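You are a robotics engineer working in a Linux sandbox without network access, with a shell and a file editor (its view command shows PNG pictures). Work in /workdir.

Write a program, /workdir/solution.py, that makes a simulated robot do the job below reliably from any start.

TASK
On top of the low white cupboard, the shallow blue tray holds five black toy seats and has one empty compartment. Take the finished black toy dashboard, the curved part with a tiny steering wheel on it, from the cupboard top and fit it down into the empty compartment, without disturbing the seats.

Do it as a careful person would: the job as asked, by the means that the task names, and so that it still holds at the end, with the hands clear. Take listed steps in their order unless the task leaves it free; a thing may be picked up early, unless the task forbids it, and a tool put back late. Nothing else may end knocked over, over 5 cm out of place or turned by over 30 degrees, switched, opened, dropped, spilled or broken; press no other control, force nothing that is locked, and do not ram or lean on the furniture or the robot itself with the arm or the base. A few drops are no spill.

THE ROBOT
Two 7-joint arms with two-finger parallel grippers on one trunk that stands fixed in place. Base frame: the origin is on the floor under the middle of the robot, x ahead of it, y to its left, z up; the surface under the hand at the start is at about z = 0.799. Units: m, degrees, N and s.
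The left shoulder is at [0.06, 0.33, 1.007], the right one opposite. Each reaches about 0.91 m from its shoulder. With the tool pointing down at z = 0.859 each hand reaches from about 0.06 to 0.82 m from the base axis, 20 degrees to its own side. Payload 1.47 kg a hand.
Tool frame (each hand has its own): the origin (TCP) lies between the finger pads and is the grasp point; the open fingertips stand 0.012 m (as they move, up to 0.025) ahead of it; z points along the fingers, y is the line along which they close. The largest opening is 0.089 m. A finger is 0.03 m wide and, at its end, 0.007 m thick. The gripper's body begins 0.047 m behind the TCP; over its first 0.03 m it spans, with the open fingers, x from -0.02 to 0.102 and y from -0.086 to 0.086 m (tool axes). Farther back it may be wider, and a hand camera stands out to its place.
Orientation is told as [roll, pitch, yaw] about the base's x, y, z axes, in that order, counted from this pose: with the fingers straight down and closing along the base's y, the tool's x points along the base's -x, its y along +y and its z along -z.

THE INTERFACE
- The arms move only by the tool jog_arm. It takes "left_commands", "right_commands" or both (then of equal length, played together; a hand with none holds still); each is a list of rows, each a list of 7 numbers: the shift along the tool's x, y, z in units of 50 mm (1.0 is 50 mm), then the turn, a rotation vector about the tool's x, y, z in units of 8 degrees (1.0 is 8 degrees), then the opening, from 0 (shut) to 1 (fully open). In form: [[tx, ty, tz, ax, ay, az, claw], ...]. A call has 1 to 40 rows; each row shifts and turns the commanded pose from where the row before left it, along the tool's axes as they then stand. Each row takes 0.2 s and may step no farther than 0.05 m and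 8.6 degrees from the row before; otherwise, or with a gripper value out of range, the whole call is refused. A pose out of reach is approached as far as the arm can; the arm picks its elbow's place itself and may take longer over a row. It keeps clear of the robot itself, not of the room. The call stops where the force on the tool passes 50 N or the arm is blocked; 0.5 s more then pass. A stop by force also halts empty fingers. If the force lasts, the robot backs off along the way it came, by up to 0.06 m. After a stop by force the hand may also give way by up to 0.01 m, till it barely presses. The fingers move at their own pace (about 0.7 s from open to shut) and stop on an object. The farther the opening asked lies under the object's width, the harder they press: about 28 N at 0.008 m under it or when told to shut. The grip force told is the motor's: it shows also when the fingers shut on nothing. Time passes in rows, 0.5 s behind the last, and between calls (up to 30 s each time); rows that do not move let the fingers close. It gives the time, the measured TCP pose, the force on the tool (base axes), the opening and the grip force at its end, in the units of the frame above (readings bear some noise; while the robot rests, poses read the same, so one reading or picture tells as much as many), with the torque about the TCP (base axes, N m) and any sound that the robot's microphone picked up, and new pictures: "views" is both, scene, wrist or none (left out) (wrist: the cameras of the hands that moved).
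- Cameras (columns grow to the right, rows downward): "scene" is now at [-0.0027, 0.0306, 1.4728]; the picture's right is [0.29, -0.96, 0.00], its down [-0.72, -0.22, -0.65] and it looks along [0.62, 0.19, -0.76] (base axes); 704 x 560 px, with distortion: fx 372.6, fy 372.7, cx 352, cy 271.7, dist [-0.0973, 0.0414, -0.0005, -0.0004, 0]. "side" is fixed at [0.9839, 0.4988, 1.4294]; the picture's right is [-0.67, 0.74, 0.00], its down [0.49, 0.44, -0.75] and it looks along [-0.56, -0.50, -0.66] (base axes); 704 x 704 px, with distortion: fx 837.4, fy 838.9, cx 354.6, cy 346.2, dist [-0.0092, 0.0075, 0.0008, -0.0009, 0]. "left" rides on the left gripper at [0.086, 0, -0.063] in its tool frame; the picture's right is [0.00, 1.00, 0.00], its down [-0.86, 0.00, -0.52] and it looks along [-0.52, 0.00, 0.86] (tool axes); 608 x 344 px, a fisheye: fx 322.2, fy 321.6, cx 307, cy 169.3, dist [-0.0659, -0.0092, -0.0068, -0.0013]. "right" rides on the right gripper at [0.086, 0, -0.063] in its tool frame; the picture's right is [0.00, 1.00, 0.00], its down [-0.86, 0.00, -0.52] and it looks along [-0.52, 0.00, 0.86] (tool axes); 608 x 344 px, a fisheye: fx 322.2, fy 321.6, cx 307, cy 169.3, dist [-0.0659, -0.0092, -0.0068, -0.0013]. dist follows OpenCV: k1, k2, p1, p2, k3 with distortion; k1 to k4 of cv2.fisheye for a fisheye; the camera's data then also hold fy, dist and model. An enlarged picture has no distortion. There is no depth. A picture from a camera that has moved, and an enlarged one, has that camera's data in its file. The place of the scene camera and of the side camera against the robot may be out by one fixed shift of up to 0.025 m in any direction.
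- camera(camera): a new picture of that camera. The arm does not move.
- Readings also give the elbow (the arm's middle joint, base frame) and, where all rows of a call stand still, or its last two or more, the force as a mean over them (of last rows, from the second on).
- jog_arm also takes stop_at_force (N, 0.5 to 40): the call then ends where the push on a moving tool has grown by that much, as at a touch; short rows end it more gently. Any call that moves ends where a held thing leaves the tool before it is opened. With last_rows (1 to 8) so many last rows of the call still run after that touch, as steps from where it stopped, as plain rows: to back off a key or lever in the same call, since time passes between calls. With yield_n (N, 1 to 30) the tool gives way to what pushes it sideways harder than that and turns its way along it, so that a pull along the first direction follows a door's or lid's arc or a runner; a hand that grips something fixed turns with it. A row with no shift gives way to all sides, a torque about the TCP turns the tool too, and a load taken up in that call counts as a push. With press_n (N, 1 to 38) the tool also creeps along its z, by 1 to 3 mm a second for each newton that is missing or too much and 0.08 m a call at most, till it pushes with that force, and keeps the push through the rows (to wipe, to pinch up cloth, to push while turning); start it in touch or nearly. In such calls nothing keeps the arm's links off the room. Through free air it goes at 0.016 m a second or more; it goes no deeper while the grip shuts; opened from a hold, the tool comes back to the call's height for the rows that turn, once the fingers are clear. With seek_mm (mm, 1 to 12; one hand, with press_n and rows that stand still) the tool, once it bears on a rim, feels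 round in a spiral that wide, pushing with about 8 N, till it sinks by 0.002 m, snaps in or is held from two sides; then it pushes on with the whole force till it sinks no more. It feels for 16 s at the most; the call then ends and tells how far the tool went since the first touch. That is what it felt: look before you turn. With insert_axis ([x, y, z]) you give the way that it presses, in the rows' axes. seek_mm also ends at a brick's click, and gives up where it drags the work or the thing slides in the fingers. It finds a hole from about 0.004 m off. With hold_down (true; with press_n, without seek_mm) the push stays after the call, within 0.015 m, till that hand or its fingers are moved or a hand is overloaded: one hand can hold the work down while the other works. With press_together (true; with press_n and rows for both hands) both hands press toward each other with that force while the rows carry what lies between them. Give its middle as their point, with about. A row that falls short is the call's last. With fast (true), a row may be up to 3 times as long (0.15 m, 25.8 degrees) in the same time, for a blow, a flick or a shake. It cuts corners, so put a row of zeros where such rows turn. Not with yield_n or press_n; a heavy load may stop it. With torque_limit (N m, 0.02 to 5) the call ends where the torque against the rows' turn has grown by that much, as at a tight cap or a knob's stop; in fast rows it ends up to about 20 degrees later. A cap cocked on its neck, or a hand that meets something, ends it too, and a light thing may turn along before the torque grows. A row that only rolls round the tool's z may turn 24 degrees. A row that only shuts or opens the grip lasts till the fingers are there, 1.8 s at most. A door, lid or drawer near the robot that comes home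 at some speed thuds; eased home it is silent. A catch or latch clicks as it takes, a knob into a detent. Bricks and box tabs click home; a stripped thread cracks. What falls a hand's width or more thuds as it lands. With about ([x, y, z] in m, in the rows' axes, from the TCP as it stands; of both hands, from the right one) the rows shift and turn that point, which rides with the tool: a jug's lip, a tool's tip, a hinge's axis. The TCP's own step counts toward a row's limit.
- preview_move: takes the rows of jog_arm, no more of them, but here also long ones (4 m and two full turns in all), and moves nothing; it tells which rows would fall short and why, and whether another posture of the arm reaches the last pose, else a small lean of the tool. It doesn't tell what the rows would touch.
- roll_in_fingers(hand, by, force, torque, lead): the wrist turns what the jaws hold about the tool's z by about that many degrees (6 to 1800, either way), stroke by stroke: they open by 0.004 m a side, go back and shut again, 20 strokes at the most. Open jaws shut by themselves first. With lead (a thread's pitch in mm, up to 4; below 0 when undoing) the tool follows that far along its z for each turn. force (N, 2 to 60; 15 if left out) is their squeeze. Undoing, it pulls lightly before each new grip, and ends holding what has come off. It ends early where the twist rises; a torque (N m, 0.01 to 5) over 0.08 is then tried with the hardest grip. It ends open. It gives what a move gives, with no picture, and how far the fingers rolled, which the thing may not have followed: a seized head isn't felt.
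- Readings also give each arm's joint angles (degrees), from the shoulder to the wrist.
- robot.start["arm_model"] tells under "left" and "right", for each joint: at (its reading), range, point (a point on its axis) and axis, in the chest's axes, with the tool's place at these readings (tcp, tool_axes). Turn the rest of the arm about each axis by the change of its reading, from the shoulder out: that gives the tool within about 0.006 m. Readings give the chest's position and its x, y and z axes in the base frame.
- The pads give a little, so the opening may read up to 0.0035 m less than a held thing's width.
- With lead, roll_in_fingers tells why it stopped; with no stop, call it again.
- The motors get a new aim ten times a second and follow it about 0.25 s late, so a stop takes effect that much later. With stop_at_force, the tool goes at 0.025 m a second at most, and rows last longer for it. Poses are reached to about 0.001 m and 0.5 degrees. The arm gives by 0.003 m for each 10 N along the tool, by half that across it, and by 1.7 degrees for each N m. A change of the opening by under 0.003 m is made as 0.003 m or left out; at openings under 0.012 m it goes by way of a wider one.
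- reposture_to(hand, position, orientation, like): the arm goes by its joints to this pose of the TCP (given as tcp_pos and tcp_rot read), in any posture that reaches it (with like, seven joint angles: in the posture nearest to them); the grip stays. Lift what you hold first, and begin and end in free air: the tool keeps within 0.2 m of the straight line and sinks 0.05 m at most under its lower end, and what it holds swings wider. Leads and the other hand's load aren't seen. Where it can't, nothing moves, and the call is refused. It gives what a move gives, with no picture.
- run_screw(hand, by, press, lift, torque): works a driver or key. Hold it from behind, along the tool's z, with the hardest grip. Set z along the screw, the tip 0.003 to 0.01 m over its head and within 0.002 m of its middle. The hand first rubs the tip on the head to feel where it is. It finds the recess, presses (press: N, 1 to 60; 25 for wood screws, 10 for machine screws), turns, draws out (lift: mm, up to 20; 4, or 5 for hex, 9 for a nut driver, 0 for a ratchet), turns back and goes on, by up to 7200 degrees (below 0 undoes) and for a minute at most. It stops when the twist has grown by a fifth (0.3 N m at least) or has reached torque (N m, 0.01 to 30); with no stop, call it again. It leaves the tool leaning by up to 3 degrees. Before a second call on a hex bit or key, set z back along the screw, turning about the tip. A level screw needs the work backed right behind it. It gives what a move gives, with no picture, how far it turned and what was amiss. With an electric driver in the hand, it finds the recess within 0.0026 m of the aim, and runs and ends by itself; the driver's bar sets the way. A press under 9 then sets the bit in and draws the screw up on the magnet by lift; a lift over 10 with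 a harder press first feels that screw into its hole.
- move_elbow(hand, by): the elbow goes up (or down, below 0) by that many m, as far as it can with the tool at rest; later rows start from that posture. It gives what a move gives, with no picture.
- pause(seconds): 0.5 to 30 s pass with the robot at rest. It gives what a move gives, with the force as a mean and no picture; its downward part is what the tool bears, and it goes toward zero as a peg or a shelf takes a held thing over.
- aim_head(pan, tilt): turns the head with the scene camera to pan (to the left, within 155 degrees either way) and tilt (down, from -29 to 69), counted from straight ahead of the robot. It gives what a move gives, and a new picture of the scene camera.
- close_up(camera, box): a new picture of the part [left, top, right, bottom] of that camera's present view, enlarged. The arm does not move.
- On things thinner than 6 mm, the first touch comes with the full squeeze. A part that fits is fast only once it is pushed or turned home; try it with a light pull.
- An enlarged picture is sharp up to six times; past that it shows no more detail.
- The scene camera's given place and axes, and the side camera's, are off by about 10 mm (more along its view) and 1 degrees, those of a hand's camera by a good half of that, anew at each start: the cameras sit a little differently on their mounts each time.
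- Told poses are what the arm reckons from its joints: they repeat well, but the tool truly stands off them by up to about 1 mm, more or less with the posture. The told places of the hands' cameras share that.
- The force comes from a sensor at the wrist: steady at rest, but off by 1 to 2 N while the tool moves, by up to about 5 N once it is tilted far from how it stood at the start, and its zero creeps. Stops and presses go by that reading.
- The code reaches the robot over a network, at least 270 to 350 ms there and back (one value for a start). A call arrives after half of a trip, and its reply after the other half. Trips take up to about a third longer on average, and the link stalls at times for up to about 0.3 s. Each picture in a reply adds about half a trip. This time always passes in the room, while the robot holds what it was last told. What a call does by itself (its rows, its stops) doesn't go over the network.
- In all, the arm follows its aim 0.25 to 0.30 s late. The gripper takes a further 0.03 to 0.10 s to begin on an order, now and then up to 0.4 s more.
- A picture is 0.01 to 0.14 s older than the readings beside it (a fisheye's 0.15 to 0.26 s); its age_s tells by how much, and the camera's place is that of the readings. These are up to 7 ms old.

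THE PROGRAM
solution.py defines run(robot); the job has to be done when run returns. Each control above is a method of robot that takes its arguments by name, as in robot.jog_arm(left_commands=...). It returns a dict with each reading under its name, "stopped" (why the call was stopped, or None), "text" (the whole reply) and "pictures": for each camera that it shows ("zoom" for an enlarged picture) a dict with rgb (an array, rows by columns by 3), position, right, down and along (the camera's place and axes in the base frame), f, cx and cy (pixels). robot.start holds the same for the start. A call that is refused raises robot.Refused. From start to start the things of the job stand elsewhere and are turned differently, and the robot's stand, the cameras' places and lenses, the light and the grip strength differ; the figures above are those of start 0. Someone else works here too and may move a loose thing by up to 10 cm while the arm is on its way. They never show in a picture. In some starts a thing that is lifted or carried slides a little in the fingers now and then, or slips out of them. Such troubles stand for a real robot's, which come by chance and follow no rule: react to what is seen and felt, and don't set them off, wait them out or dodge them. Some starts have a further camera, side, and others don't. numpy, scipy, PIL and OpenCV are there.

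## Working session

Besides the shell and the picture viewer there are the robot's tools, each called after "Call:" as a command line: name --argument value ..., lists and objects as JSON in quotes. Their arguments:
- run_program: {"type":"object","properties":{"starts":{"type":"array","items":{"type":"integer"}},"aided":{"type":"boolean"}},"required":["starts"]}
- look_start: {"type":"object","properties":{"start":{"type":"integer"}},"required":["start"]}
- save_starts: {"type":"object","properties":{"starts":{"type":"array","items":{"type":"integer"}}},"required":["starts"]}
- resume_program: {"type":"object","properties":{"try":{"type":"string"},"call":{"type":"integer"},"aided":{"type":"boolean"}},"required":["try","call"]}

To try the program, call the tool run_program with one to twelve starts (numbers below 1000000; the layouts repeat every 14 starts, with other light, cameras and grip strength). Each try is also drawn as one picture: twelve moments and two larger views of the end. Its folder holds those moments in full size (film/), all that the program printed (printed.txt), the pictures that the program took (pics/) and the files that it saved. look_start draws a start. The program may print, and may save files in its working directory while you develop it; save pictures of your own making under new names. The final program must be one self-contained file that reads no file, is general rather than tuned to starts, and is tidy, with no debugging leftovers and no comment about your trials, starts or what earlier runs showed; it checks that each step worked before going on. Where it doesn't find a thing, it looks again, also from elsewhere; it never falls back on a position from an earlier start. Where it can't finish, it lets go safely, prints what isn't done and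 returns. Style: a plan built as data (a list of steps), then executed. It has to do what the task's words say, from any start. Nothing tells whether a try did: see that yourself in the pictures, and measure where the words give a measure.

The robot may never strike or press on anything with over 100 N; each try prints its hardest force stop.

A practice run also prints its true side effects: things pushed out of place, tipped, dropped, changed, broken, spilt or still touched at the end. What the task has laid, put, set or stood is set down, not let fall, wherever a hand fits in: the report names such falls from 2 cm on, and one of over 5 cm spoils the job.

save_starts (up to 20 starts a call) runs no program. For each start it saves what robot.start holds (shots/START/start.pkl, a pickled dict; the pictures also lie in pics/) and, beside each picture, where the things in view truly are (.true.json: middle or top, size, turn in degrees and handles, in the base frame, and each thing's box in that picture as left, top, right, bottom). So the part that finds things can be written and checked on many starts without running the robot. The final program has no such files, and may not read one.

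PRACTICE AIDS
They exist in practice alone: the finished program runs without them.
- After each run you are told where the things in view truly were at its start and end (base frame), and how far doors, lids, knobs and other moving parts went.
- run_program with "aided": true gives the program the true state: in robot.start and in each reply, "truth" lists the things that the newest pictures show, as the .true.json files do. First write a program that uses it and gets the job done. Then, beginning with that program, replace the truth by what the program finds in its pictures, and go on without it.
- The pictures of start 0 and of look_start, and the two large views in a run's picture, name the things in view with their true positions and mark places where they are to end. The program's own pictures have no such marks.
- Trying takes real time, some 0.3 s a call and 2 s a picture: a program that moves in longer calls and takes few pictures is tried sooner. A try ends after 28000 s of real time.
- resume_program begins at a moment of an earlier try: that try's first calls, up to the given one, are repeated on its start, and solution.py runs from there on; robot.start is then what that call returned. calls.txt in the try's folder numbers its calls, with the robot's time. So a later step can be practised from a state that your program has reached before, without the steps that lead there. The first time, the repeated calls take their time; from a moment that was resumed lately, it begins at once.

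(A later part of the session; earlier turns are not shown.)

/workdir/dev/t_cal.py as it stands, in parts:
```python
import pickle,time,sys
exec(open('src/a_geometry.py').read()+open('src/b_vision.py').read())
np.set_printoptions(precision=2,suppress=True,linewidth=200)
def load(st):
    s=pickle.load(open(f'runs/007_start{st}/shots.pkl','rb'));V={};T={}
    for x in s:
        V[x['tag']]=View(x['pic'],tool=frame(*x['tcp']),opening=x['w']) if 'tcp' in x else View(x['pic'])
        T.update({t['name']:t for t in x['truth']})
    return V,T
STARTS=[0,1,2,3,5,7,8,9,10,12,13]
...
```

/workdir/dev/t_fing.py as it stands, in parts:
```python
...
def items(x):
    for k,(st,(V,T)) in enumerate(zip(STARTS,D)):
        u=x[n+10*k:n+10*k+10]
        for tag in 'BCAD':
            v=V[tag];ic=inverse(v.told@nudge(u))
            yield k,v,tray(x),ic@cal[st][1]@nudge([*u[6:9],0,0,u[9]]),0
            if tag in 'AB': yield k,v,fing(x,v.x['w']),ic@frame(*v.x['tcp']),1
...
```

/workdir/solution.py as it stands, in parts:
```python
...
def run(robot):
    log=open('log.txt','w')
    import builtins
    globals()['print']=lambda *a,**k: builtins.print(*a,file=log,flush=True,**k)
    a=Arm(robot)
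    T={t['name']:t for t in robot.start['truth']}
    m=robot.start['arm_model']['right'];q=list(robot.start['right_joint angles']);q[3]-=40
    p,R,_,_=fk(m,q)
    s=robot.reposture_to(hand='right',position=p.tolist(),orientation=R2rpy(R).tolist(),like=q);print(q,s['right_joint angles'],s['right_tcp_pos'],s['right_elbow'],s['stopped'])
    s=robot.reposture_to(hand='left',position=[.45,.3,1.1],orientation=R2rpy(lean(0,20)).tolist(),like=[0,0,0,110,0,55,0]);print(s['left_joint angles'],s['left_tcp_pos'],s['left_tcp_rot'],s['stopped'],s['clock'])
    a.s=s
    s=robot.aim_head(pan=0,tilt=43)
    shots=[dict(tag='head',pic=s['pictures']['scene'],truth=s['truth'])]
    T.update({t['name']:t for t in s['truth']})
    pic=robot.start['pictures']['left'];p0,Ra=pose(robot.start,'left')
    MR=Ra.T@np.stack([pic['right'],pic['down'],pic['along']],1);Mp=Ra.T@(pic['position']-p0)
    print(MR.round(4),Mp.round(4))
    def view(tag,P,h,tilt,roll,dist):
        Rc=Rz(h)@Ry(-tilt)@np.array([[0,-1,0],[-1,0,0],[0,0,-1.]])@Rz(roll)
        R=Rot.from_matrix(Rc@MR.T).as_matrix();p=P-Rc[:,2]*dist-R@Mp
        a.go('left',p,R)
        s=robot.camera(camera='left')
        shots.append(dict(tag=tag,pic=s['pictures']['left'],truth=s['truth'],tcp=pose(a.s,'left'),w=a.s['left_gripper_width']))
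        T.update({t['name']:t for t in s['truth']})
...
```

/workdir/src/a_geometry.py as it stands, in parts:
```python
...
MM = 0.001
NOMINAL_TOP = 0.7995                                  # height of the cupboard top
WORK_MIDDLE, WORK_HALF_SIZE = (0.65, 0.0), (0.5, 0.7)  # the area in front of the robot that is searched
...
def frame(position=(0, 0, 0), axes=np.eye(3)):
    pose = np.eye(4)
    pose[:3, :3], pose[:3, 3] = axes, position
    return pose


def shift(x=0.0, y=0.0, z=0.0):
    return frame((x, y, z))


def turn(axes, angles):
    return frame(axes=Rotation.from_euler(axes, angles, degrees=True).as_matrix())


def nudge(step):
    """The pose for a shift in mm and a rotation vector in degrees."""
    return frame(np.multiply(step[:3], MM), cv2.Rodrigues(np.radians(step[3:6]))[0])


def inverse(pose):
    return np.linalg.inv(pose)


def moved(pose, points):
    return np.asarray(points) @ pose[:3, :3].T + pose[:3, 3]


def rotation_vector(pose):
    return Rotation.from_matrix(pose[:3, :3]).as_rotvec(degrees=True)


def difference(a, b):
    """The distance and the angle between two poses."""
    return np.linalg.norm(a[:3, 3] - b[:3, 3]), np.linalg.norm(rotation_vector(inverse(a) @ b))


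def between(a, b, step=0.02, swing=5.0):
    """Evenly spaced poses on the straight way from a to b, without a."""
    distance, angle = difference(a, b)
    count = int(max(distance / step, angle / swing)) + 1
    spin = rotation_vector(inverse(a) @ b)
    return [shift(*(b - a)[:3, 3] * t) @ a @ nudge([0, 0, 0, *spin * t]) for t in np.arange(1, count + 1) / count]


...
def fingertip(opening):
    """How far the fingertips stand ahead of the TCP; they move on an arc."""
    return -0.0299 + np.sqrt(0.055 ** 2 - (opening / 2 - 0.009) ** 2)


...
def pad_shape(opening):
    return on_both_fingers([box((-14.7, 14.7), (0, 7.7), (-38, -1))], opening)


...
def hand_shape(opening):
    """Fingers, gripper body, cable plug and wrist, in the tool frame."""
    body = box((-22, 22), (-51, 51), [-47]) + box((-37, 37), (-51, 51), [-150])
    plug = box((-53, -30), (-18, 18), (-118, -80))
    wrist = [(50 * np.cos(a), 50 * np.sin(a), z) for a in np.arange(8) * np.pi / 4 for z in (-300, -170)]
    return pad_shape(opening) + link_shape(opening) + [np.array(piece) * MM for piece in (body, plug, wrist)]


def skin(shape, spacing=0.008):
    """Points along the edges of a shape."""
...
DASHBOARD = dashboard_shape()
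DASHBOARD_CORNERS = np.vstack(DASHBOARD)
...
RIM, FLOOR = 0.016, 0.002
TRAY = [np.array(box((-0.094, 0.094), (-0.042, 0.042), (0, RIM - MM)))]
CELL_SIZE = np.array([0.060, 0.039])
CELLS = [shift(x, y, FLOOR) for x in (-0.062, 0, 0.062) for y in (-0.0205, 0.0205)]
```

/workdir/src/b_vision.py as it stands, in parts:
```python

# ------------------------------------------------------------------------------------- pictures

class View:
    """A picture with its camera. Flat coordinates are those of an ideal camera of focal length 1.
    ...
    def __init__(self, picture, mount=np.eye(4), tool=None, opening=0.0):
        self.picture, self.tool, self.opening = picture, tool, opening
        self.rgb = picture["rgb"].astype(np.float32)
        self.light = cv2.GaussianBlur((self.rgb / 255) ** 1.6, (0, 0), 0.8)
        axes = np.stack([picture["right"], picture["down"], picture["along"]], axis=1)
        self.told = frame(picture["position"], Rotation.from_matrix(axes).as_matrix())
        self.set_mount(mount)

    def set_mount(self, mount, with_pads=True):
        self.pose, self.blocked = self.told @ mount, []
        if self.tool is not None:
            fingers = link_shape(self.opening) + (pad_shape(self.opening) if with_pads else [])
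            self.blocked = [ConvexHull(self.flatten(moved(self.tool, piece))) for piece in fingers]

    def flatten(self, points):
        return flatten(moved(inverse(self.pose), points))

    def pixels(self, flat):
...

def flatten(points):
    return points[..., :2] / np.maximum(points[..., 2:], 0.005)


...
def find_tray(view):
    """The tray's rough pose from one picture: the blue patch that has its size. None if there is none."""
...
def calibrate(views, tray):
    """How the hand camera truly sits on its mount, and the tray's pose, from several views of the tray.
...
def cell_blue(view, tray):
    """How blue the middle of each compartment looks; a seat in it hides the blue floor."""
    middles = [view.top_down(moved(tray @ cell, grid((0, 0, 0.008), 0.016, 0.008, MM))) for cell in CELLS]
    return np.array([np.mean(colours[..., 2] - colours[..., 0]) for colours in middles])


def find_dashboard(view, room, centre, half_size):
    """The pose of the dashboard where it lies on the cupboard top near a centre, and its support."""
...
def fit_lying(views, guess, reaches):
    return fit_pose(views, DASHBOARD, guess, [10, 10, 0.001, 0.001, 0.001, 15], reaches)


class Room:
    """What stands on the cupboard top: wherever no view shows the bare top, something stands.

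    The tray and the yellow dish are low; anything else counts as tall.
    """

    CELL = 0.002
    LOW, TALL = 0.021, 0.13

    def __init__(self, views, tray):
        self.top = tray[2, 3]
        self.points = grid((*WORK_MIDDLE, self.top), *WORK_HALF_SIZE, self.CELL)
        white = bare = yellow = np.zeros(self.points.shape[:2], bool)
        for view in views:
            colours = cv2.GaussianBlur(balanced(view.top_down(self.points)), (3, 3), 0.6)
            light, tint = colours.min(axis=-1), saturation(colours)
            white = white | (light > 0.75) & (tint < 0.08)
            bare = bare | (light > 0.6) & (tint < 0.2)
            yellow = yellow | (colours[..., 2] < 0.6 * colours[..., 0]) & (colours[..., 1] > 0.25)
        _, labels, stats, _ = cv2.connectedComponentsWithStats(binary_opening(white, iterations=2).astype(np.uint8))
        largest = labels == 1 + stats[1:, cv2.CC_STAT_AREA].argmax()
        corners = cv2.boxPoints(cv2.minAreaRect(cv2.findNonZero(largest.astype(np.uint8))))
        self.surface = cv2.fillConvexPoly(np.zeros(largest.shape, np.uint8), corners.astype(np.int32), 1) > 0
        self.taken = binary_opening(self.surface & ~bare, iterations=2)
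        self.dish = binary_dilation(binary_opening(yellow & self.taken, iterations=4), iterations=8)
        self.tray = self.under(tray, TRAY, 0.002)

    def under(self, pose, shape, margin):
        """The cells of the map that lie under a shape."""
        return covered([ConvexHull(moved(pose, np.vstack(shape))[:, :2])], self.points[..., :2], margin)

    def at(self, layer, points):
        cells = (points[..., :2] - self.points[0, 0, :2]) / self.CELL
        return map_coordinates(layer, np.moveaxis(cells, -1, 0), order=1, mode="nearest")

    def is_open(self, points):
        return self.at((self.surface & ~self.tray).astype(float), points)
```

```bash
cd /workdir; python3 - <<'E'
s=open('src/b_vision.py').read()
s=s.replace('''        self.tray = self.under(tray, TRAY, 0.002)

''','''        self.tray = self.under(tray, TRAY, 0.001)
        self.around_tray = self.under(tray, TRAY, 0.012)
        self.leave_out(None)

    def leave_out(self, part):
        """Work out the distances to everything but the dashboard."""
        others = self.taken & ~self.around_tray
        if part is not None:
            others &= ~self.under(part, DASHBOARD, 0.012)
        self.to_tray = self.distances(self.tray)
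        self.to_low = self.distances(others & self.dish)
        self.to_tall = self.distances(others & ~self.dish) - self.OVERHANG
        self.to_any = self.distances(others | self.tray | ~self.surface)

    def distances(self, mask):
        if not mask.any():
            return np.ones(mask.shape)
        return (distance_transform_edt(~mask) - distance_transform_edt(mask) + mask - 0.5) * self.CELL

    def clearance(self, points, with_tray=True):
        """The least distance from some points to the things that stand about."""
        layers = [(self.to_low, self.LOW), (self.to_tall, self.TALL)] + [(self.to_tray, RIM)] * with_tray
        return min(np.maximum(self.at(layer, points), points[..., 2] - self.top - height).min() for layer, height in layers)

    def bare_around(self, points):
        """How far the bare top extends round the spots under some points."""
        return self.at(self.to_any, points).min()

''').replace("LOW, TALL = 0.021, 0.13","LOW, TALL, OVERHANG = 0.021, 0.13, 0.005")
s=s.replace('''        return self.at((self.surface & ~self.tray).astype(float), points)
''','''        return self.at((self.surface & ~self.tray).astype(float), points)

''')
open('src/b_vision.py','w').write(s)
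E
cat > src/c_hand.py <<'E'

# ---------------------------------------------------------------------------------------- robot

class Setback(Exception):
    """A step did not work."""


FULL_OPENING = 0.089
TOOL_AT_ZERO = np.diag([-1.0, 1.0, -1.0, 1.0])


def tool_pose(reading, side):
    return shift(*reading[f"{side}_tcp_pos"]) @ turn("xyz", reading[f"{side}_tcp_rot"]) @ TOOL_AT_ZERO


def chest_pose(reading):
    return frame(reading["chest position"], np.transpose(reading["chest axes"]))


def pose_arguments(pose):
    angles = Rotation.from_matrix((pose @ TOOL_AT_ZERO)[:3, :3]).as_euler("xyz", degrees=True)
    return {"position": pose[:3, 3].tolist(), "orientation": angles.tolist()}


class Hand:
    """The left hand and its camera."""

    POSTURES = ([-55, 40, 65, 110, -40, 50, 0], [0, 0, 0, 110, 0, 55, 0])  # elbow out, elbow up

    def __init__(self, robot):
        self.robot, self.reading = robot, robot.start
        self.asked_opening, self.mount = FULL_OPENING, np.eye(4)
        self.camera_in_tool = inverse(self.pose) @ View(robot.start["pictures"]["left"]).told
        joints = moved(chest_pose(robot.start), robot.start["arm_model"]["left"]["point"])
        self.shoulder, elbow, wrist = joints[[0, 3, 5]]
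        self.arm_length = np.linalg.norm(elbow - self.shoulder) + np.linalg.norm(wrist - elbow)
        self.wrist_in_tool = moved(inverse(self.pose), wrist)

    @property
    def pose(self):
        return tool_pose(self.reading, "left")

    @property
    def opening(self):
        return self.reading["left_gripper_width"]

    def spare_reach(self, tool):
        """How much farther than to this pose the arm could stretch."""
        shoulder, wrist = moved(inverse(tool), self.shoulder), self.wrist_in_tool
        return self.arm_length - np.hypot(np.hypot(*shoulder[:2]) - np.hypot(*wrist[:2]), shoulder[2] - wrist[2])

    def bearing(self, point):
        """The direction from the shoulder to a point."""
        return np.degrees(np.arctan2(point[1] - self.shoulder[1], point[0] - self.shoulder[0]))

    def rows(self, path, step, swing):
        poses = [self.pose]
        for goal in path:
            poses += between(poses[-1], goal, step, swing)
        steps = [inverse(a) @ b for a, b in zip(poses, poses[1:] + poses[-1:])]
        return [[*(s[:3, 3] / 0.05).tolist(), *(rotation_vector(s) / 8).tolist(), self.asked_opening / FULL_OPENING] for s in steps]

    def can_follow(self, path):
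        return "every row is in reach" in self.robot.preview_move(left_commands=self.rows(path, 0.3, 45))["text"]

    def move(self, *path, step=0.04, swing=8.0, touch=None):
        """Go through some poses in straight lines; with touch, stop at that many newtons."""
        rows = self.rows(path, step, swing)
        guard = {"stop_at_force": touch} if touch else {}
        for first in range(0, len(rows), 40):
            self.take(self.robot.jog_arm(left_commands=rows[first:first + 40], **guard))
        distance, angle = difference(self.pose, path[-1])
        if distance > 0.004 or angle > 2:
            raise Setback("the hand fell short of its goal")

    def rise_to(self, height):
        if self.pose[2, 3] < height - MM:
            self.move(shift(z=height - self.pose[2, 3]) @ self.pose)

    def reposture(self, pose, like=POSTURES[0]):
        self.take(self.robot.reposture_to(hand="left", like=list(like), **pose_arguments(pose)))

    def set_opening(self, opening):
        self.asked_opening = min(opening, FULL_OPENING)
        self.take(self.robot.jog_arm(left_commands=[[0, 0, 0, 0, 0, 0, self.asked_opening / FULL_OPENING]] * 3))

    def take(self, reply):
        self.reading = reply
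        if reply["stopped"]:
            raise Setback(f"the arm stopped: {reply['stopped']}")

    def viewpoint(self, target, distance, tilt=0.0, roll=0.0):
        """The tool pose from which the camera looks at a target, tilted away from the shoulder."""
        camera = shift(*target) @ turn("ZY", [self.bearing(target), 180 - tilt]) @ turn("z", 90 + roll) @ shift(z=-distance)
        return camera @ inverse(self.camera_in_tool)

    def look(self):
        return self.view(self.robot.camera(camera="left"), "left")

    def zoom(self, part, margin):
        """An enlarged picture of the dashboard at this pose and of a margin round it."""
        view = View(self.robot.start["pictures"]["left"])
        in_camera = inverse(self.pose @ self.camera_in_tool @ self.mount) @ part
        middle = view.pixels(flatten(moved(in_camera, DASHBOARD_CORNERS.mean(axis=0))))
        size = np.array(view.rgb.shape[1::-1])
        half = np.minimum(max(view.picture["f"] * (0.03 + margin) / in_camera[2, 3], 50), size / 2)
        middle = np.clip(middle, half, size - half)
        corners = np.r_[middle - half, middle + half].round().astype(int).tolist()
        return self.view(self.robot.close_up(camera="left", box=corners), "zoom")

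    def view(self, reply, name):
        self.reading = reply
        return View(reply["pictures"][name], self.mount, self.pose, self.opening)

E
cat > src/d_planner.py <<'E'

# ------------------------------------------------------------------------------------- planning

PART_WIDTH = 0.0555                     # the opening with the dashboard held by its ends
PICK_OPENING, GRIP_OPENING, RELEASE_GAIN = 0.072, 0.045, 0.006
PAD_CORNER = np.array([-0.015, 0, fingertip(PART_WIDTH)])  # the pads' lowest point while the hand leans
PAD_GAP = 0.002                         # from there to the cupboard top, or to the tray's rim
CONTACT = np.array([0.0023, 0.001, 0.0095])  # midway between the hook and the other end
CARRY_LIFT = 0.026
HAND_AT_PICK, HAND_AT_PLACE = skin(hand_shape(PICK_OPENING)), skin(hand_shape(PART_WIDTH + RELEASE_GAIN))


def leaning(heading, pitch):
    """The tool's axes with the fingers leaning toward a heading and the camera above them."""
    return turn("ZYX", [heading, -pitch, 180])


def grip_pose(heading, pitch):
    """The tool in the dashboard's frame, with one corner of each pad beside an end."""
    off_centre = (CONTACT[2] - PAD_GAP) / np.tan(np.radians(2 * pitch))
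    return (shift(*CONTACT[:2], PAD_GAP) @ turn("z", heading) @ shift(x=-off_centre)
            @ leaning(0, pitch) @ shift(*-PAD_CORNER))


def pose_merit(room, hand, tool, hand_points, with_tray):
    """How well a tool pose keeps clear of things and within reach; None if it does not."""
    clearance, reach = room.clearance(moved(tool, hand_points), with_tray), hand.spare_reach(tool)
    twist = (np.degrees(np.arctan2(tool[1, 2], tool[0, 2])) - hand.bearing(tool[:3, 3]) + 180) % 360 - 180
    if clearance < 0 or reach < 0.01 or abs(twist) > 115:
        return None
    return 0.6 * min(clearance / MM, 12) + 0.1 * min(reach / MM, 50) - 0.03 * max(abs(twist) - 70, 0)


def best_placing(room, hand, cell, held):
    """The merit and the tool pose for letting go into a cell of a dashboard held so; None if there is none.

    The dashboard has the most play when it lies a little askew, so several yaws are weighed.
    """
    options = []
    for flip, yaw in itertools.product((0, 180), range(-22, 12, 2)):
        corners = moved(turn("z", flip + yaw), DASHBOARD_CORNERS)[:, :2]
        play = ((CELL_SIZE - np.ptp(corners, axis=0)) / 2).min()
        tool = cell @ shift(*-(corners.min(axis=0) + corners.max(axis=0)) / 2) @ turn("z", flip + yaw) @ inverse(held)
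        fall = cell[2, 3] - FLOOR + RIM + PAD_GAP - moved(tool, np.vstack(pad_shape(PART_WIDTH)))[:, 2].min()
        tool = shift(z=fall) @ tool
        merit = pose_merit(room, hand, tool, HAND_AT_PLACE, with_tray=False)
        if merit is not None and play > MM and fall < 0.018:
            options.append((merit + 4 * play / MM, tool))
    return max(options, key=lambda option: option[0], default=None)


def best_grip(room, hand, part, cell):
    """The grip that best suits both the dashboard's place and the cell; None if there is none."""
    options = []
    for side, skew, pitch in itertools.product((90, -90), (0, -7, -13), (35, 42, 49, 55)):
        grip = grip_pose(side + skew, pitch)
        merit = pose_merit(room, hand, part @ grip, HAND_AT_PICK, with_tray=True)
        placing = merit is not None and best_placing(room, hand, cell, inverse(grip))
        if placing:
            options.append((merit + placing[0] - 0.2 * abs(skew) - 0.03 * abs(pitch - 42), grip))
    return max(options, key=lambda option: option[0], default=(None, None))[1]


def staging_pose(room, placing, held):
    """A pose short of the cell, at carrying height, with the held dashboard over the bare top."""
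    tool = shift(z=room.top + CARRY_LIFT - (placing @ held)[2, 3]) @ placing
    back = -tool[:2, 2] / np.linalg.norm(tool[:2, 2])
    poses = [shift(*back * distance) @ tool for distance in np.arange(0.04, 0.15, 0.005)]
    return max(poses, key=lambda pose: min(room.bare_around(moved(pose @ held, DASHBOARD_CORNERS)), 0.012))


def carry_route(room, start, goal, held):
    """Poses from start to goal that keep the hand clear and the dashboard over the bare top."""
    def margin(poses):
        return min(min(room.clearance(moved(pose, HAND_AT_PLACE)) - 0.004,
                       room.bare_around(moved(pose @ held, DASHBOARD_CORNERS))) for pose in poses)

    spin = rotation_vector(inverse(start) @ goal)
    middle = shift(*(goal - start)[:3, 3] / 2) @ start
    detours = sorted(itertools.product(np.arange(-2, 3) * 0.05, repeat=2), key=np.linalg.norm)
    wanted, routes = min(0.004, margin([start, goal]) - MM), []
    for detour, share in itertools.product(detours, (0.5, 0, 1)):
        via = shift(*detour) @ middle @ nudge([0, 0, 0, *spin * share])
        routes.append((margin(between(start, via) + between(via, goal)), [via, goal]))
        if routes[-1][0] >= wanted:
            break
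    return max(routes, key=lambda route: route[0])[1]

E
cat > src/e_job.py <<'E'

# -------------------------------------------------------------------------------------- the job

class Job:
    """The steps of the job and what they have found out. A step raises Setback if it did not work."""

    HEAD_AIMS = ((0, 43), (25, 43), (-25, 43), (0, 58), (0, 30))
    TRAY_VIEWS = ((0.30, 20, 0), (0.34, 35, 70), (0.34, 35, -70))    # distance, tilt, roll
    TOP_VIEWS = ((-0.24, -0.03), (-0.17, 0.13))                      # looked at from above, beside the tray
    CLEAR_HEIGHT = 0.17

    def __init__(self, robot):
        self.robot, self.hand = robot, Hand(robot)
        self.tray = self.cell = self.room = self.part = self.grip = self.held = self.placing = None
        self.views = []

    def clear_the_view(self):
        """Raise the right forearm about its elbow, which stays where it is, and draw the left hand aside."""
        start = self.robot.start
        arm, chest = start["arm_model"]["right"], chest_pose(start)
        elbow, bend = chest @ shift(*arm["point"][3]), np.array([0, 0, 0, -40, 0, 0, 0])
        raised = elbow @ nudge([0, 0, 0, *np.multiply(arm["axis"][3], bend[3])]) @ inverse(elbow) @ tool_pose(start, "right")
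        self.hand.take(self.robot.reposture_to(hand="right", like=(arm["at"] + bend).tolist(), **pose_arguments(raised)))
        self.hand.reposture(shift(0.45, 0.33, NOMINAL_TOP + 0.3) @ leaning(0, 20))

    def spot_the_tray(self):
        for pan, tilt in self.HEAD_AIMS:
            self.tray = find_tray(View(self.robot.aim_head(pan=pan, tilt=tilt)["pictures"]["scene"]))
            if self.tray is not None:
                return
        raise Setback("no blue tray is in sight")

    def survey(self):
        """Calibrate the hand camera on the tray, find the empty compartment and map the cupboard top."""
        hand, views = self.hand, []
        for distance, tilt, roll in self.TRAY_VIEWS:
            hand.move(hand.viewpoint(self.tray[:3, 3], distance, tilt, roll))
            views.append(hand.look())
            seen = find_tray(views[-1])
            self.tray = self.tray if seen is None else seen
        for offset in self.TOP_VIEWS:
            hand.move(hand.viewpoint(self.tray[:3, 3] + (*offset, 0), 0.36))
            views.append(hand.look())
        hand.mount, self.tray, support = calibrate(views, self.tray)
        if support < 0.6:
            raise Setback("the tray's outline does not fit the pictures")
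        blue = cell_blue(views[0], self.tray)
        if not blue.max() > 1.3 * np.sort(blue)[-2]:
            raise Setback("no compartment stands out as empty")
        self.cell, self.views = CELLS[blue.argmax()], views
        self.room = Room(views, self.tray)

    def locate_the_dashboard(self):
        """Find it in the survey's pictures unless its place is roughly known, then measure it from above."""
        hand = self.hand
        if self.part is None:
            self.part, support = max((find_dashboard(view, self.room, WORK_MIDDLE, 0.4) for view in self.views), key=lambda fit: fit[1])
            if support < 0.35:
                self.part = None
                raise Setback("the dashboard is not in sight")
        for _ in range(3):
            expected, self.part = self.part, None
            hand.rise_to(self.room.top + self.CLEAR_HEIGHT)
            hand.move(hand.viewpoint(expected[:3, 3], 0.28))
            view = hand.look()
            self.part, support = find_dashboard(view, self.room, expected[:3, 3], 0.17)
            if support < 0.35:
                break
            if difference(self.part, expected)[0] < 0.04:
                self.part, support = find_dashboard(hand.zoom(self.part, 0.03), self.room, self.part[:3, 3], 0.06)
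                if support < 0.7:
                    break
                self.room = Room(self.views + [view], self.tray)
                self.room.leave_out(self.part)
                return
        self.part = None
        raise Setback("the dashboard is not where it was seen")

    def reach_for_it(self):
        """Choose a grip, and hover over it in a posture from which the arm can go the whole way."""
        hand, cell = self.hand, self.tray @ self.cell
        self.grip = best_grip(self.room, hand, self.part, cell)
        if self.grip is None:
            raise Setback("no grip keeps clear of the things around")
        pick, held = self.part @ self.grip, inverse(self.grip)
        placing, lifted = best_placing(self.room, hand, cell, held)[1], shift(z=CARRY_LIFT) @ pick
        path = [pick, lifted, *carry_route(self.room, lifted, staging_pose(self.room, placing, held), held), placing]
        hand.set_opening(PICK_OPENING)
        for like in hand.POSTURES:
            hand.reposture(shift(z=self.CLEAR_HEIGHT) @ pick, like)
            if hand.can_follow(path):
                return
        raise Setback("the arm cannot go the whole way")

    def take_it(self):
        """Come down in stages, measuring the dashboard anew at each, then close on its ends."""
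        hand = self.hand
        for height in (0.06, 0.02, 0.0):
            hand.move(shift(z=height) @ self.part @ self.grip, touch=5 if height < 0.05 else None)
            part, support = fit_lying([hand.zoom(self.part, 0.015)], self.part, [5, 3, 2, 1.5])
            if support < 0.6 or difference(part, self.part)[0] > (0.008 if height else 0.003):
                raise Setback("the dashboard has been moved")
            self.part = part
        self.held = inverse(hand.pose) @ self.part
        hand.set_opening(GRIP_OPENING)
        self.check_the_grip()
        hand.move(shift(z=CARRY_LIFT) @ hand.pose, step=0.01)
        self.measure_in_hand()

    def check_the_grip(self):
        if abs(self.hand.opening - PART_WIDTH) > 0.004 or self.hand.reading["left_gripper_force"] < 5:
            raise Setback("the dashboard is not held by its ends")

    def measure_in_hand(self, channel=0):
        hand = self.hand
        view = hand.zoom(hand.pose @ self.held, 0.008)
        self.check_the_grip()
        part, support = fit_pose([view], DASHBOARD, hand.pose @ self.held, [4, 4, 1, 6, 3, 8], [5, 3, 2, 1.2, 1.2], channel)
        if support < 0.6:
            raise Setback("the dashboard has shifted in the fingers")
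        self.held = inverse(hand.pose) @ part

    def plan_the_placing(self):
        placing = best_placing(self.room, self.hand, self.tray @ self.cell, self.held)
        if placing is None:
            raise Setback("the dashboard cannot go in as it is held")
        self.placing = placing[1]

    def measure_the_tray(self):
        tray, support = fit_pose([self.hand.look()], TRAY, self.tray, [10, 10, 0.3, 0.001, 0.001, 3], [8, 4, 2, 2])
        if support < 0.5 or difference(tray, self.tray)[0] > 0.01:
            raise Setback("the tray is not where it was seen")
        self.tray = tray

    def carry_it(self):
        self.plan_the_placing()
        staging = staging_pose(self.room, self.placing, self.held)
        self.hand.move(*carry_route(self.room, self.hand.pose, staging, self.held), step=0.02, swing=6)
        self.measure_the_tray()
        self.measure_in_hand()

    def fit_it_in(self):
        hand = self.hand
        self.plan_the_placing()
        hand.move(shift(z=hand.pose[2, 3] - self.placing[2, 3]) @ self.placing, shift(z=0.005) @ self.placing, touch=5)
        self.measure_the_tray()
        self.measure_in_hand(channel=2)
        self.plan_the_placing()
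        hand.move(shift(z=0.005) @ self.placing, self.placing, touch=5)
        self.part = hand.pose @ self.held
        hand.set_opening(hand.opening + RELEASE_GAIN)
        self.held = None
        hand.move(shift(z=0.06) @ hand.pose, step=0.015)

    def check_it_is_seated(self):
        hand = self.hand
        hand.set_opening(FULL_OPENING)
        guess = shift(z=(self.tray @ self.cell)[2, 3] - self.part[2, 3]) @ self.part
        views = [hand.zoom(guess, 0.015)]
        hand.move(shift(*-hand.pose[:2, 2] * 0.08) @ hand.pose)
        views.append(hand.zoom(guess, 0.015))
        self.part, support = fit_pose(views, DASHBOARD, guess, [4, 4, 4, 10, 10, 10], [5, 3, 2, 1.2, 1.2], channel=2)

    def withdraw(self):
        self.hand.rise_to(self.hand.pose[2, 3] + 0.12)

    def let_go_safely(self):
        """Set down anything that is still held, open the fingers and lift the hand clear."""
        hand = self.hand
        if self.held is not None and hand.reading["left_gripper_force"] > 5:
            lowest = moved(hand.pose @ self.held, DASHBOARD_CORNERS)[:, 2].min()
            hand.move(shift(z=self.room.top + MM - lowest) @ hand.pose, touch=5)
        if self.held is not None:
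            self.part, self.held = hand.pose @ self.held, None
            hand.set_opening(PICK_OPENING)
        hand.rise_to(NOMINAL_TOP + self.CLEAR_HEIGHT)


# Each step with the step to go back to if it does not work.
PLAN = [
    (Job.clear_the_view, Job.clear_the_view),
    (Job.spot_the_tray, Job.clear_the_view),
    (Job.survey, Job.clear_the_view),
    (Job.locate_the_dashboard, Job.survey),
    (Job.reach_for_it, Job.survey),
    (Job.take_it, Job.locate_the_dashboard),
    (Job.carry_it, Job.locate_the_dashboard),
    (Job.fit_it_in, Job.locate_the_dashboard),
    (Job.check_it_is_seated, Job.locate_the_dashboard),
    (Job.withdraw, Job.withdraw),
]
MAX_SETBACKS = 3


def run(robot):
    job, steps = Job(robot), [step for step, _ in PLAN]
    index = setbacks = 0
    while index < len(PLAN):
        step, fallback = PLAN[index]
        try:
            step(job)
            index += 1
        except (Setback, robot.Refused) as trouble:
            print(f"{step.__name__}: {trouble}")
            job.let_go_safely()
            setbacks += 1
            if setbacks > MAX_SETBACKS:
                print("Not done:", ", ".join(step.__name__ for step in steps[index:]))
                return
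            index = steps.index(fallback)
    print("The dashboard lies in the compartment.")
E
cat > dev/hook.py <<'E'


# ---- development hook (not part of the final program)
import pickle, time, traceback
np.set_printoptions(precision=1, suppress=True, linewidth=220)
LOG = open('log.txt', 'w'); FITS = []; STATE = dict(truth={}, job=None, step='')
def log(*a): print(*a, file=LOG, flush=True)
def fmt(p): return f"{p[:3,3]*1e3} {Rotation.from_matrix(p[:3,:3]).as_euler('xyz',degrees=True)}"
def true_part():
    d = STATE['truth'].get('finished toy dashboard')
    return None if d is None else (d['centre'], d['yaw'], d['tilt'])
class Spy:
    def __init__(s, r): s.r = r; s.start = r.start; s.Refused = r.Refused; s.note(r.start)
    def note(s, o):
        for t in o.get('truth', []) or []: STATE['truth'][t['name']] = t
    def __getattr__(s, name):
        def call(**kw):
            o = getattr(s.r, name)(**kw); s.note(o)
            if name == 'preview_move': log('  preview', o['text'][:300].replace('\n', ' '))
            elif name in ('jog_arm', 'reposture_to'):
                log(f"  {name[:3]} t={o['clock']} n={len(kw.get('left_commands', []))} {np.array(o['left_tcp_pos'])*1e3} q={np.round(o['left_joint angles']).astype(int)} w={o['left_gripper_width']*1e3:.1f} g={o['left_gripper_force']} F={o['left_force']}", o['stopped'] or '', *[l for l in o['text'].split('\n') if 'sound' in l.lower() or 'heard' in l.lower()])
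            return o
        return call
_fit_pose = fit_pose
def fit_pose(views, shape, guess, spread, reaches, channel=0):
    p, s = _fit_pose(views, shape, guess, spread, reaches, channel)
    if views[0].picture.get('model') != 'fisheye' or shape is TRAY:
        log(f"  fit {'tray' if shape is TRAY else 'part'} s={s:.2f} {fmt(p)} d={fmt(inverse(guess)@p)}", '' if shape is TRAY else true_part())
        FITS.append(dict(step=STATE['step'], views=[(v.picture, inverse(v.told)@v.pose, v.tool, v.opening) for v in views], tray=shape is TRAY, guess=guess, pose=p, support=s, truth=true_part(), channel=channel, traypose=STATE['job'].tray, cell=STATE['job'].cell))
    return p, s
_best_grip = best_grip
def best_grip(room, hand, part, cell):
    t = time.time(); g = _best_grip(room, hand, part, cell)
    if g is not None:
        pl = best_placing(room, hand, cell, inverse(g))[1]
        log(f"  grip head={np.degrees(np.arctan2(g[1,2],g[0,2])):.0f} pitch={np.degrees(np.arccos(-g[2,2])):.0f} pickhead={np.degrees(np.arctan2((part@g)[1,2],(part@g)[0,2])):.0f} clear={room.clearance(moved(part@g,HAND_AT_PICK))*1e3:.1f} reach={hand.spare_reach(part@g)*1e3:.0f} | placehead={np.degrees(np.arctan2(pl[1,2],pl[0,2])):.0f} clear={room.clearance(moved(pl,HAND_AT_PLACE),False)*1e3:.1f} reach={hand.spare_reach(pl)*1e3:.0f} cpu={time.time()-t:.1f}")
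    return g
def wrap(f):
    def g(job):
        STATE['job'] = job; STATE['step'] = f.__name__; log(f.__name__)
        try: f(job)
        except Setback as e: log('  SETBACK', e); raise
    g.__name__ = f.__name__
    return g
_w = {}
PLAN = [tuple(_w.setdefault(f, wrap(f)) for f in s) for s in PLAN]
_run = run
def run(robot):
    try: _run(Spy(robot))
    except Exception: log(traceback.format_exc()); raise
    finally:
        j = STATE['job']
        pickle.dump(dict(fits=FITS, views=[(v.picture, inverse(v.told)@v.pose, v.tool, v.opening) for v in j.views], tray=j.tray, cell=j.cell), open('fits.pkl', 'wb'))
E
cat > dev/build.sh <<'E'
#!/bin/bash
# usage: build.sh [extra files...]
cd /workdir; cat src/[a-e]_*.py "$@" > solution.py; python3 -c "import solution" && wc -l solution.py
E
chmod +x dev/build.sh; dev/build.sh dev/hook.py; rm -f log.txt
cat > dev/t_plan.py <<'E'
exec(open('dev/t_cal.py').read().split("if __name__")[0])
exec(open('src/c_hand.py').read()+open('src/d_planner.py').read())
cal=pickle.load(open('dev/cal.pkl','rb'))
for st in STARTS:
    V,T=load(st);m,t=cal[st]
    for v in list(V.values())[1:]: v.set_mount(m)
    room=Room([V[k] for k in 'BCADE'],t);d=T['finished toy dashboard']
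    part,s=find_dashboard(V['Ez'],room,d['centre'],.06);room.leave_out(part)
    class R: start=pickle.load(open(f'shots/{st}/start.pkl','rb'))
    hand=Hand(R);cell=t@CELLS[cell_blue(V['A'],t).argmax()];t0=time.time()
    g=best_grip(room,hand,part,cell)
    if g is None: print(st,None);continue
    pl=best_placing(room,hand,cell,inverse(g))[1];sg=staging_pose(room,pl,inverse(g));a=shift(z=CARRY_LIFT)@part@g;rt=carry_route(room,a,sg,inverse(g))
    print(st,f"head={np.degrees(np.arctan2(g[1,2],g[0,2])):.0f} pitch={np.degrees(np.arccos(-g[2,2])):.0f} pickhead={np.degrees(np.arctan2((part@g)[1,2],(part@g)[0,2])):.0f} clear={room.clearance(moved(part@g,HAND_AT_PICK))*1e3:.1f} reach={hand.spare_reach(part@g)*1e3:.0f} | placehead={np.degrees(np.arctan2(pl[1,2],pl[0,2])):.0f} clear={room.clearance(moved(pl,HAND_AT_PLACE),False)*1e3:.1f} reach={hand.spare_reach(pl)*1e3:.0f} cpu={time.time()-t0:.1f}",(rt[0]-(a+sg)/2)[:2,3]*1e3,(sg-pl)[:3,3]*1e3)
print(len(HAND_AT_PICK),hand.arm_length,hand.wrist_in_tool,hand.viewpoint(np.array([.76,.33,.8]),.3,10).round(2))
E
python3 dev/t_plan.py
```

```text
912 solution.py
0 head=-90 pitch=55 pickhead=61 clear=2.1 reach=149 | placehead=0 clear=43.1 reach=121 cpu=0.0 [0. 0.] [-55.    -0.14  10.82]
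1 head=-103 pitch=55 pickhead=-99 clear=36.0 reach=138 | placehead=-31 clear=9.8 reach=105 cpu=0.1 [0. 0.] [-55.74  33.44  10.82]
2 head=90 pitch=42 pickhead=35 clear=79.1 reach=215 | placehead=-14 clear=14.6 reach=141 cpu=0.2 [0. 0.] [-53.34  13.41  10.94]
3 head=-90 pitch=42 pickhead=21 clear=33.7 reach=322 | placehead=0 clear=81.3 reach=96 cpu=0.1 [0. 0.] [-55.    -0.15  10.94]
5 head=90 pitch=35 pickhead=-77 clear=22.9 reach=254 | placehead=-16 clear=10.1 reach=121 cpu=0.1 [0. 0.] [-52.87  15.15  10.99]
7 head=-90 pitch=35 pickhead=-40 clear=9.8 reach=206 | placehead=-0 clear=43.3 reach=90 cpu=0.1 [0. 0.] [-55.     0.05  10.99]
8 head=90 pitch=55 pickhead=-20 clear=11.0 reach=174 | placehead=0 clear=104.7 reach=91 cpu=0.1 [0. 0.] [-55.    -0.15  10.82]
9 head=-90 pitch=42 pickhead=-8 clear=26.9 reach=296 | placehead=0 clear=44.8 reach=63 cpu=0.1 [0. 0.] [-55.    -0.34  10.94]
10 head=90 pitch=49 pickhead=26 clear=73.9 reach=289 | placehead=-16 clear=57.0 reach=49 cpu=0.1 [0. 0.] [-52.87  15.15  10.88]
12 head=-90 pitch=42 pickhead=-4 clear=49.2 reach=249 | placehead=-0 clear=39.5 reach=139 cpu=0.1 [0. 0.] [-55.     0.07  10.94]
13 head=83 pitch=55 pickhead=43 clear=43.9 reach=125 | placehead=-23 clear=12.1 reach=116 cpu=0.2 [0. 0.] [-55.19  23.54  10.82]
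1236 0.648851517488259 [ 0.06  0.05 -0.25] [[-0.93 -0.   -0.36  0.77]
 [-0.    1.    0.    0.33]
 [ 0.36  0.   -0.93  1.01]
 [ 0.    0.    0.    1.  ]]
```

```bash
cd /workdir; sed -i 's/turn("z", 90 + roll)/turn("z", roll - 90)/' src/c_hand.py; wc -l src/* dev/hook.py; dev/build.sh dev/hook.py; rm -f log.txt
```

```text
  146 src/a_geometry.py
  300 src/b_vision.py
  114 src/c_hand.py
   88 src/d_planner.py
  211 src/e_job.py
   53 dev/hook.py
  912 total
912 solution.py
```

Call:
run_program --starts '[4]' --aided true

```text
start 4: the program crashed; ended at 11 s after 5 calls; force stops 0; side effects: none; picture: runs/008_start4/film.png
truly, at the start (base frame, m): finished toy dashboard middle [0.584, 0.19, 0.804], turned 52.0 degrees; front right cell of the blue packing tray top [0.689, 0.064, 0.802], turned -90.0 degrees; yellow weighing dish middle [0.6, 0.386, 0.81], turned -86.0 degrees; toy rear seat middle [0.69, 0.192, 0.809], turned -90.0 degrees; parts bin middle [0.69, -0.2, 0.862], turned -93.0 degrees; tape dispenser middle [0.79, 0.32, 0.836], turned -80.0 degrees; toy rear seat middle [0.731, 0.192, 0.809], turned -90.0 degrees; toy rear seat middle [0.69, 0.13, 0.809], turned -90.0 degrees; blue packing tray middle [0.71, 0.126, 0.808], turned -90.0 degrees; toy rear seat middle [0.731, 0.13, 0.809], turned -90.0 degrees; lot card middle [0.51, 0.66, 0.761], turned -94.0 degrees; toy rear seat middle [0.731, 0.068, 0.809], turned -90.0 degrees; fume fan cord middle [0.735, 0.649, 0.768]
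truly, at the end (base frame, m): finished toy dashboard middle [0.584, 0.19, 0.804], turned 52.0 degrees; front right cell of the blue packing tray top [0.689, 0.064, 0.802], turned -90.0 degrees; toy rear seat middle [0.69, 0.13, 0.809], turned -90.0 degrees; toy rear seat middle [0.69, 0.192, 0.809], turned -90.0 degrees; blue packing tray middle [0.71, 0.126, 0.808], turned -90.0 degrees; toy rear seat middle [0.731, 0.13, 0.809], turned -90.0 degrees; toy rear seat middle [0.731, 0.192, 0.809], turned -90.0 degrees; toy rear seat middle [0.731, 0.068, 0.809], turned -90.0 degrees; tape dispenser middle [0.79, 0.32, 0.836], turned -80.0 degrees; yellow weighing dish middle [0.6, 0.386, 0.81], turned -86.0 degrees; parts bin middle [0.69, -0.2, 0.862], turned -93.0 degrees
Traceback (most recent call last):
  File "solution.py", line 908, in run
    try: _run(Spy(robot))
         ~~~~^^^^^^^^^^^^
  File "solution.py", line 849, in run
    step(job)
    ~~~~^^^^^
  File "solution.py", line 900, in g
    try: f(job)
         ~^^^^^
  File "solution.py", line 686, in survey
    views.append(hand.look())
                 ~~~~~~~~~^^
  File "solution.py", line 544, in look
    return self.view(self.robot.camera(camera="left"), "left")
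           ~~~~~~~~~^^^^^^^^^^^^^^^^^^^^^^^^^^^^^^^^^^^^^^^^^^
  File "solution.py", line 559, in view
    return View(reply["pictures"][name], self.mount, self.pose, self.opening)
                                                     ^^^^^^^^^
  File "solution.py", line 487, in pose
    return tool_pose(self.reading, "left")
  File "solution.py", line 459, in tool_pose
    return shift(*reading[f"{side}_tcp_pos"]) @ turn("xyz", reading[f"{side}_tcp_rot"]) @ TOOL_AT_ZERO
                  ~~~~~~~^^^^^^^^^^^^^^^^^^^
KeyError: 'left_tcp_pos'
```

```bash
cd /workdir; python3 - <<'E'
import pickle,numpy as np
s=pickle.load(open('runs/004_start4/shots.pkl','rb'))
for x in s[:5]: print(x['tag'],{k:v for k,v in x['zoom'].items() if k!='rgb'},x['zoom']['rgb'].shape,[k for k in x], x.get('tcp'))
E
cat runs/008_start4/calls.txt; cat runs/008_start4/log.txt | head -8
```

```text
pre {'position': array([0.5982, 0.1807, 0.9343]), 'right': array([-0.6146, -0.7889, -0.    ]), 'down': array([-0.7671,  0.5976, -0.2334]), 'along': array([ 0.1842, -0.1435, -0.9724]), 'f': 914.5, 'cx': 303.8, 'cy': 16.2, 'age_s': 0.227} (608, 608, 3) ['tag', 'zoom', 'pose', 'w'] None
pre {'position': array([0.5982, 0.1807, 0.9344]), 'right': array([-6.146e-01, -7.888e-01, -1.000e-04]), 'down': array([-0.7671,  0.5977, -0.2334]), 'along': array([ 0.1843, -0.1434, -0.9724]), 'f': 914.5, 'cx': 303.8, 'cy': 16.2, 'age_s': 0.235} (608, 608, 3) ['tag', 'zoom', 'pose', 'w'] None
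g {'position': array([0.5982, 0.1807, 0.9344]), 'right': array([-6.146e-01, -7.888e-01, -1.000e-04]), 'down': array([-0.7671,  0.5977, -0.2334]), 'along': array([ 0.1843, -0.1434, -0.9724]), 'f': 914.5, 'cx': 303.8, 'cy': 16.2, 'age_s': 0.241} (608, 608, 3) ['tag', 'zoom', 'pose', 'w'] None
g {'position': array([0.5982, 0.1807, 0.9345]), 'right': array([-0.6146, -0.7888, -0.    ]), 'down': array([-0.7671,  0.5976, -0.2335]), 'along': array([ 0.1842, -0.1436, -0.9724]), 'f': 914.5, 'cx': 303.8, 'cy': 16.2, 'age_s': 0.213} (608, 608, 3) ['tag', 'zoom', 'pose', 'w'] None
lift {'position': array([0.5968, 0.1808, 0.9945]), 'right': array([-0.6145, -0.789 , -0.001 ]), 'down': array([-0.7647,  0.5959, -0.2452]), 'along': array([ 0.1941, -0.1499, -0.9695]), 'f': 914.5, 'cx': 303.8, 'cy': 16.2, 'age_s': 0.231} (608, 608, 3) ['tag', 'zoom', 'pose', 'w'] None
1 1.8 s reposture_to
2 5.9 s reposture_to
3 7.4 s aim_head
4 10.5 s jog_arm
5 10.8 s camera
clear_the_view
  rep t=1.8 n=0 [ 524.9  355.4 1032.2] q=[  94  -36  -76  107  -35   84 -156] w=88.8 g=0.1 F=[0.1, 0.0, -0.1] 
  rep t=5.9 n=0 [ 449.8  329.8 1100. ] q=[  0 -33   0 132   0  61   0] w=88.8 g=0.1 F=[0.1, -0.2, -0.3] 
spot_the_tray
survey
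  jog t=10.5 n=9 [659.9 154.9 974.5] q=[ 14  11   2 130  -3 -12   2] w=88.8 g=0.1 F=[0.0, -0.4, -1.3] 
Traceback (most recent call last):
  File "solution.py", line 908, in run
```

```bash
cd /workdir; python3 - <<'E'
s=open('src/c_hand.py').read()
s=s.replace('''        self.robot, self.reading = robot, robot.start
''','''        self.robot = robot
        self.take(robot.start)
''')
a=s.index('    @property\n    def pose');b=s.index('    def spare_reach')
s=s[:a]+s[b:]
s=s.replace('''        self.reading = reply
        if reply["stopped"]:''','''        self.pose = tool_pose(reply, "left")
        self.opening, self.squeeze = reply["left_gripper_width"], reply["left_gripper_force"]
        if reply["stopped"]:''')
s=s.replace('''        self.reading = reply
        return View(reply["pictures"][name], self.mount, self.pose, self.opening)''','''        """A picture also gives the freshest reading of the hand's pose."""
        self.pose = told_pose(reply["pictures"][name]) @ inverse(self.camera_in_tool)
        return View(reply["pictures"][name], self.mount, self.pose, self.opening)''')
s=s.replace('View(robot.start["pictures"]["left"]).told','told_pose(robot.start["pictures"]["left"])')
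open('src/c_hand.py','w').write(s)
s=open('src/b_vision.py').read()
s=s.replace('''        axes = np.stack([picture["right"], picture["down"], picture["along"]], axis=1)
        self.told = frame(picture["position"], Rotation.from_matrix(axes).as_matrix())
''','''        self.told = told_pose(picture)
''').replace('''def flatten(points):''','''def told_pose(picture):
    axes = np.stack([picture["right"], picture["down"], picture["along"]], axis=1)
    return frame(picture["position"], Rotation.from_matrix(axes).as_matrix())


def flatten(points):''')
open('src/b_vision.py','w').write(s)
s=open('src/e_job.py').read()
s=s.replace('self.hand.reading["left_gripper_force"]','self.hand.squeeze').replace('hand.reading["left_gripper_force"]','hand.squeeze')
open('src/e_job.py','w').write(s)
E
dev/build.sh dev/hook.py; rm -f log.txt
```

```text
911 solution.py
```

Call:
run_program --starts '[4]' --aided true

```text
start 4: the program crashed; ended at 63 s after 35 calls; force stops 0; side effects: finished dashboard is still touched; packing tray is still touched; picture: runs/009_start4/film.png
truly, at the start (base frame, m): finished toy dashboard middle [0.584, 0.19, 0.804], turned 52.0 degrees; front right cell of the blue packing tray top [0.689, 0.064, 0.802], turned -90.0 degrees; yellow weighing dish middle [0.6, 0.386, 0.81], turned -86.0 degrees; toy rear seat middle [0.69, 0.192, 0.809], turned -90.0 degrees; parts bin middle [0.69, -0.2, 0.862], turned -93.0 degrees; tape dispenser middle [0.79, 0.32, 0.836], turned -80.0 degrees; toy rear seat middle [0.731, 0.192, 0.809], turned -90.0 degrees; toy rear seat middle [0.69, 0.13, 0.809], turned -90.0 degrees; blue packing tray middle [0.71, 0.126, 0.808], turned -90.0 degrees; toy rear seat middle [0.731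, 0.13, 0.809], turned -90.0 degrees; lot card middle [0.51, 0.66, 0.761], turned -94.0 degrees; toy rear seat middle [0.731, 0.068, 0.809], turned -90.0 degrees; fume fan cord middle [0.735, 0.649, 0.768]
truly, at the end (base frame, m): finished toy dashboard middle [0.69, 0.063, 0.82], turned 90.0 degrees; front right cell of the blue packing tray top [0.689, 0.064, 0.802], turned -90.0 degrees; toy rear seat middle [0.731, 0.068, 0.809], turned -90.0 degrees; toy rear seat middle [0.69, 0.13, 0.809], turned -90.0 degrees; blue packing tray middle [0.71, 0.126, 0.808], turned -90.0 degrees; toy rear seat middle [0.731, 0.13, 0.809], turned -90.0 degrees; toy rear seat middle [0.69, 0.192, 0.809], turned -90.0 degrees; toy rear seat middle [0.731, 0.192, 0.809], turned -90.0 degrees; parts bin middle [0.69, -0.2, 0.862], turned -93.0 degrees; tape dispenser middle [0.79, 0.32, 0.836], turned -80.0 degrees; yellow weighing dish middle [0.6, 0.386, 0.81], turned -86.0 degrees
truly, parts that move: left supply cupboard door turns from 0 (shut) to 108 (open) degrees: 0 at the start, 0 to 0 on the way, 0 at the end
fit_it_in: the dashboard has shifted in the fingers
Traceback (most recent call last):
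  File "solution.py", line 848, in run
    step(job)
    ~~~~^^^^^
  File "solution.py", line 899, in g
    try: f(job)
         ~^^^^^
  File "solution.py", line 794, in fit_it_in
    self.measure_in_hand(channel=2)
    ~~~~~~~~~~~~~~~~~~~~^^^^^^^^^^^
  File "solution.py", line 767, in measure_in_hand
    raise Setback("the dashboard has shifted in the fingers")
<run_path>.Setback: the dashboard has shifted in the fingers

During handling of the above exception, another exception occurred:

Traceback (most recent call last):
  File "solution.py", line 907, in run
    try: _run(Spy(robot))
         ~~~~^^^^^^^^^^^^
  File "solution.py", line 852, in run
    job.let_go_safely()
    ~~~~~~~~~~~~~~~~~^^
  File "solution.py", line 819, in let_go_safely
    hand.move(shift(z=self.room.top + MM - lowest) @ hand.pose, touch=5)
    ~~~~~~~~~^^^^^^^^^^^^^^^^^^^^^^^^^^^^^^^^^^^^^^^^^^^^^^^^^^^^^^^^^^^
  File "solution.py", line 514, in move
    self.take(self.robot.jog_arm(left_commands=rows[first:first + 40], **guard))
    ~~~~~~~~~^^^^^^^^^^^^^^^^^^^^^^^^^^^^^^^^^^^^^^^^^^^^^^^^^^^^^^^^^^^^^^^^^^^
  File "solution.py", line 534, in take
    raise Setback(f"the arm stopped: {reply['stopped']}")
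<run_path>.Setback: the arm stopped: stopped in row 1 (left hand): the force on the tool changed by as much as was asked; the commanded pose now lies on the row's line, as far along as the tool got
```

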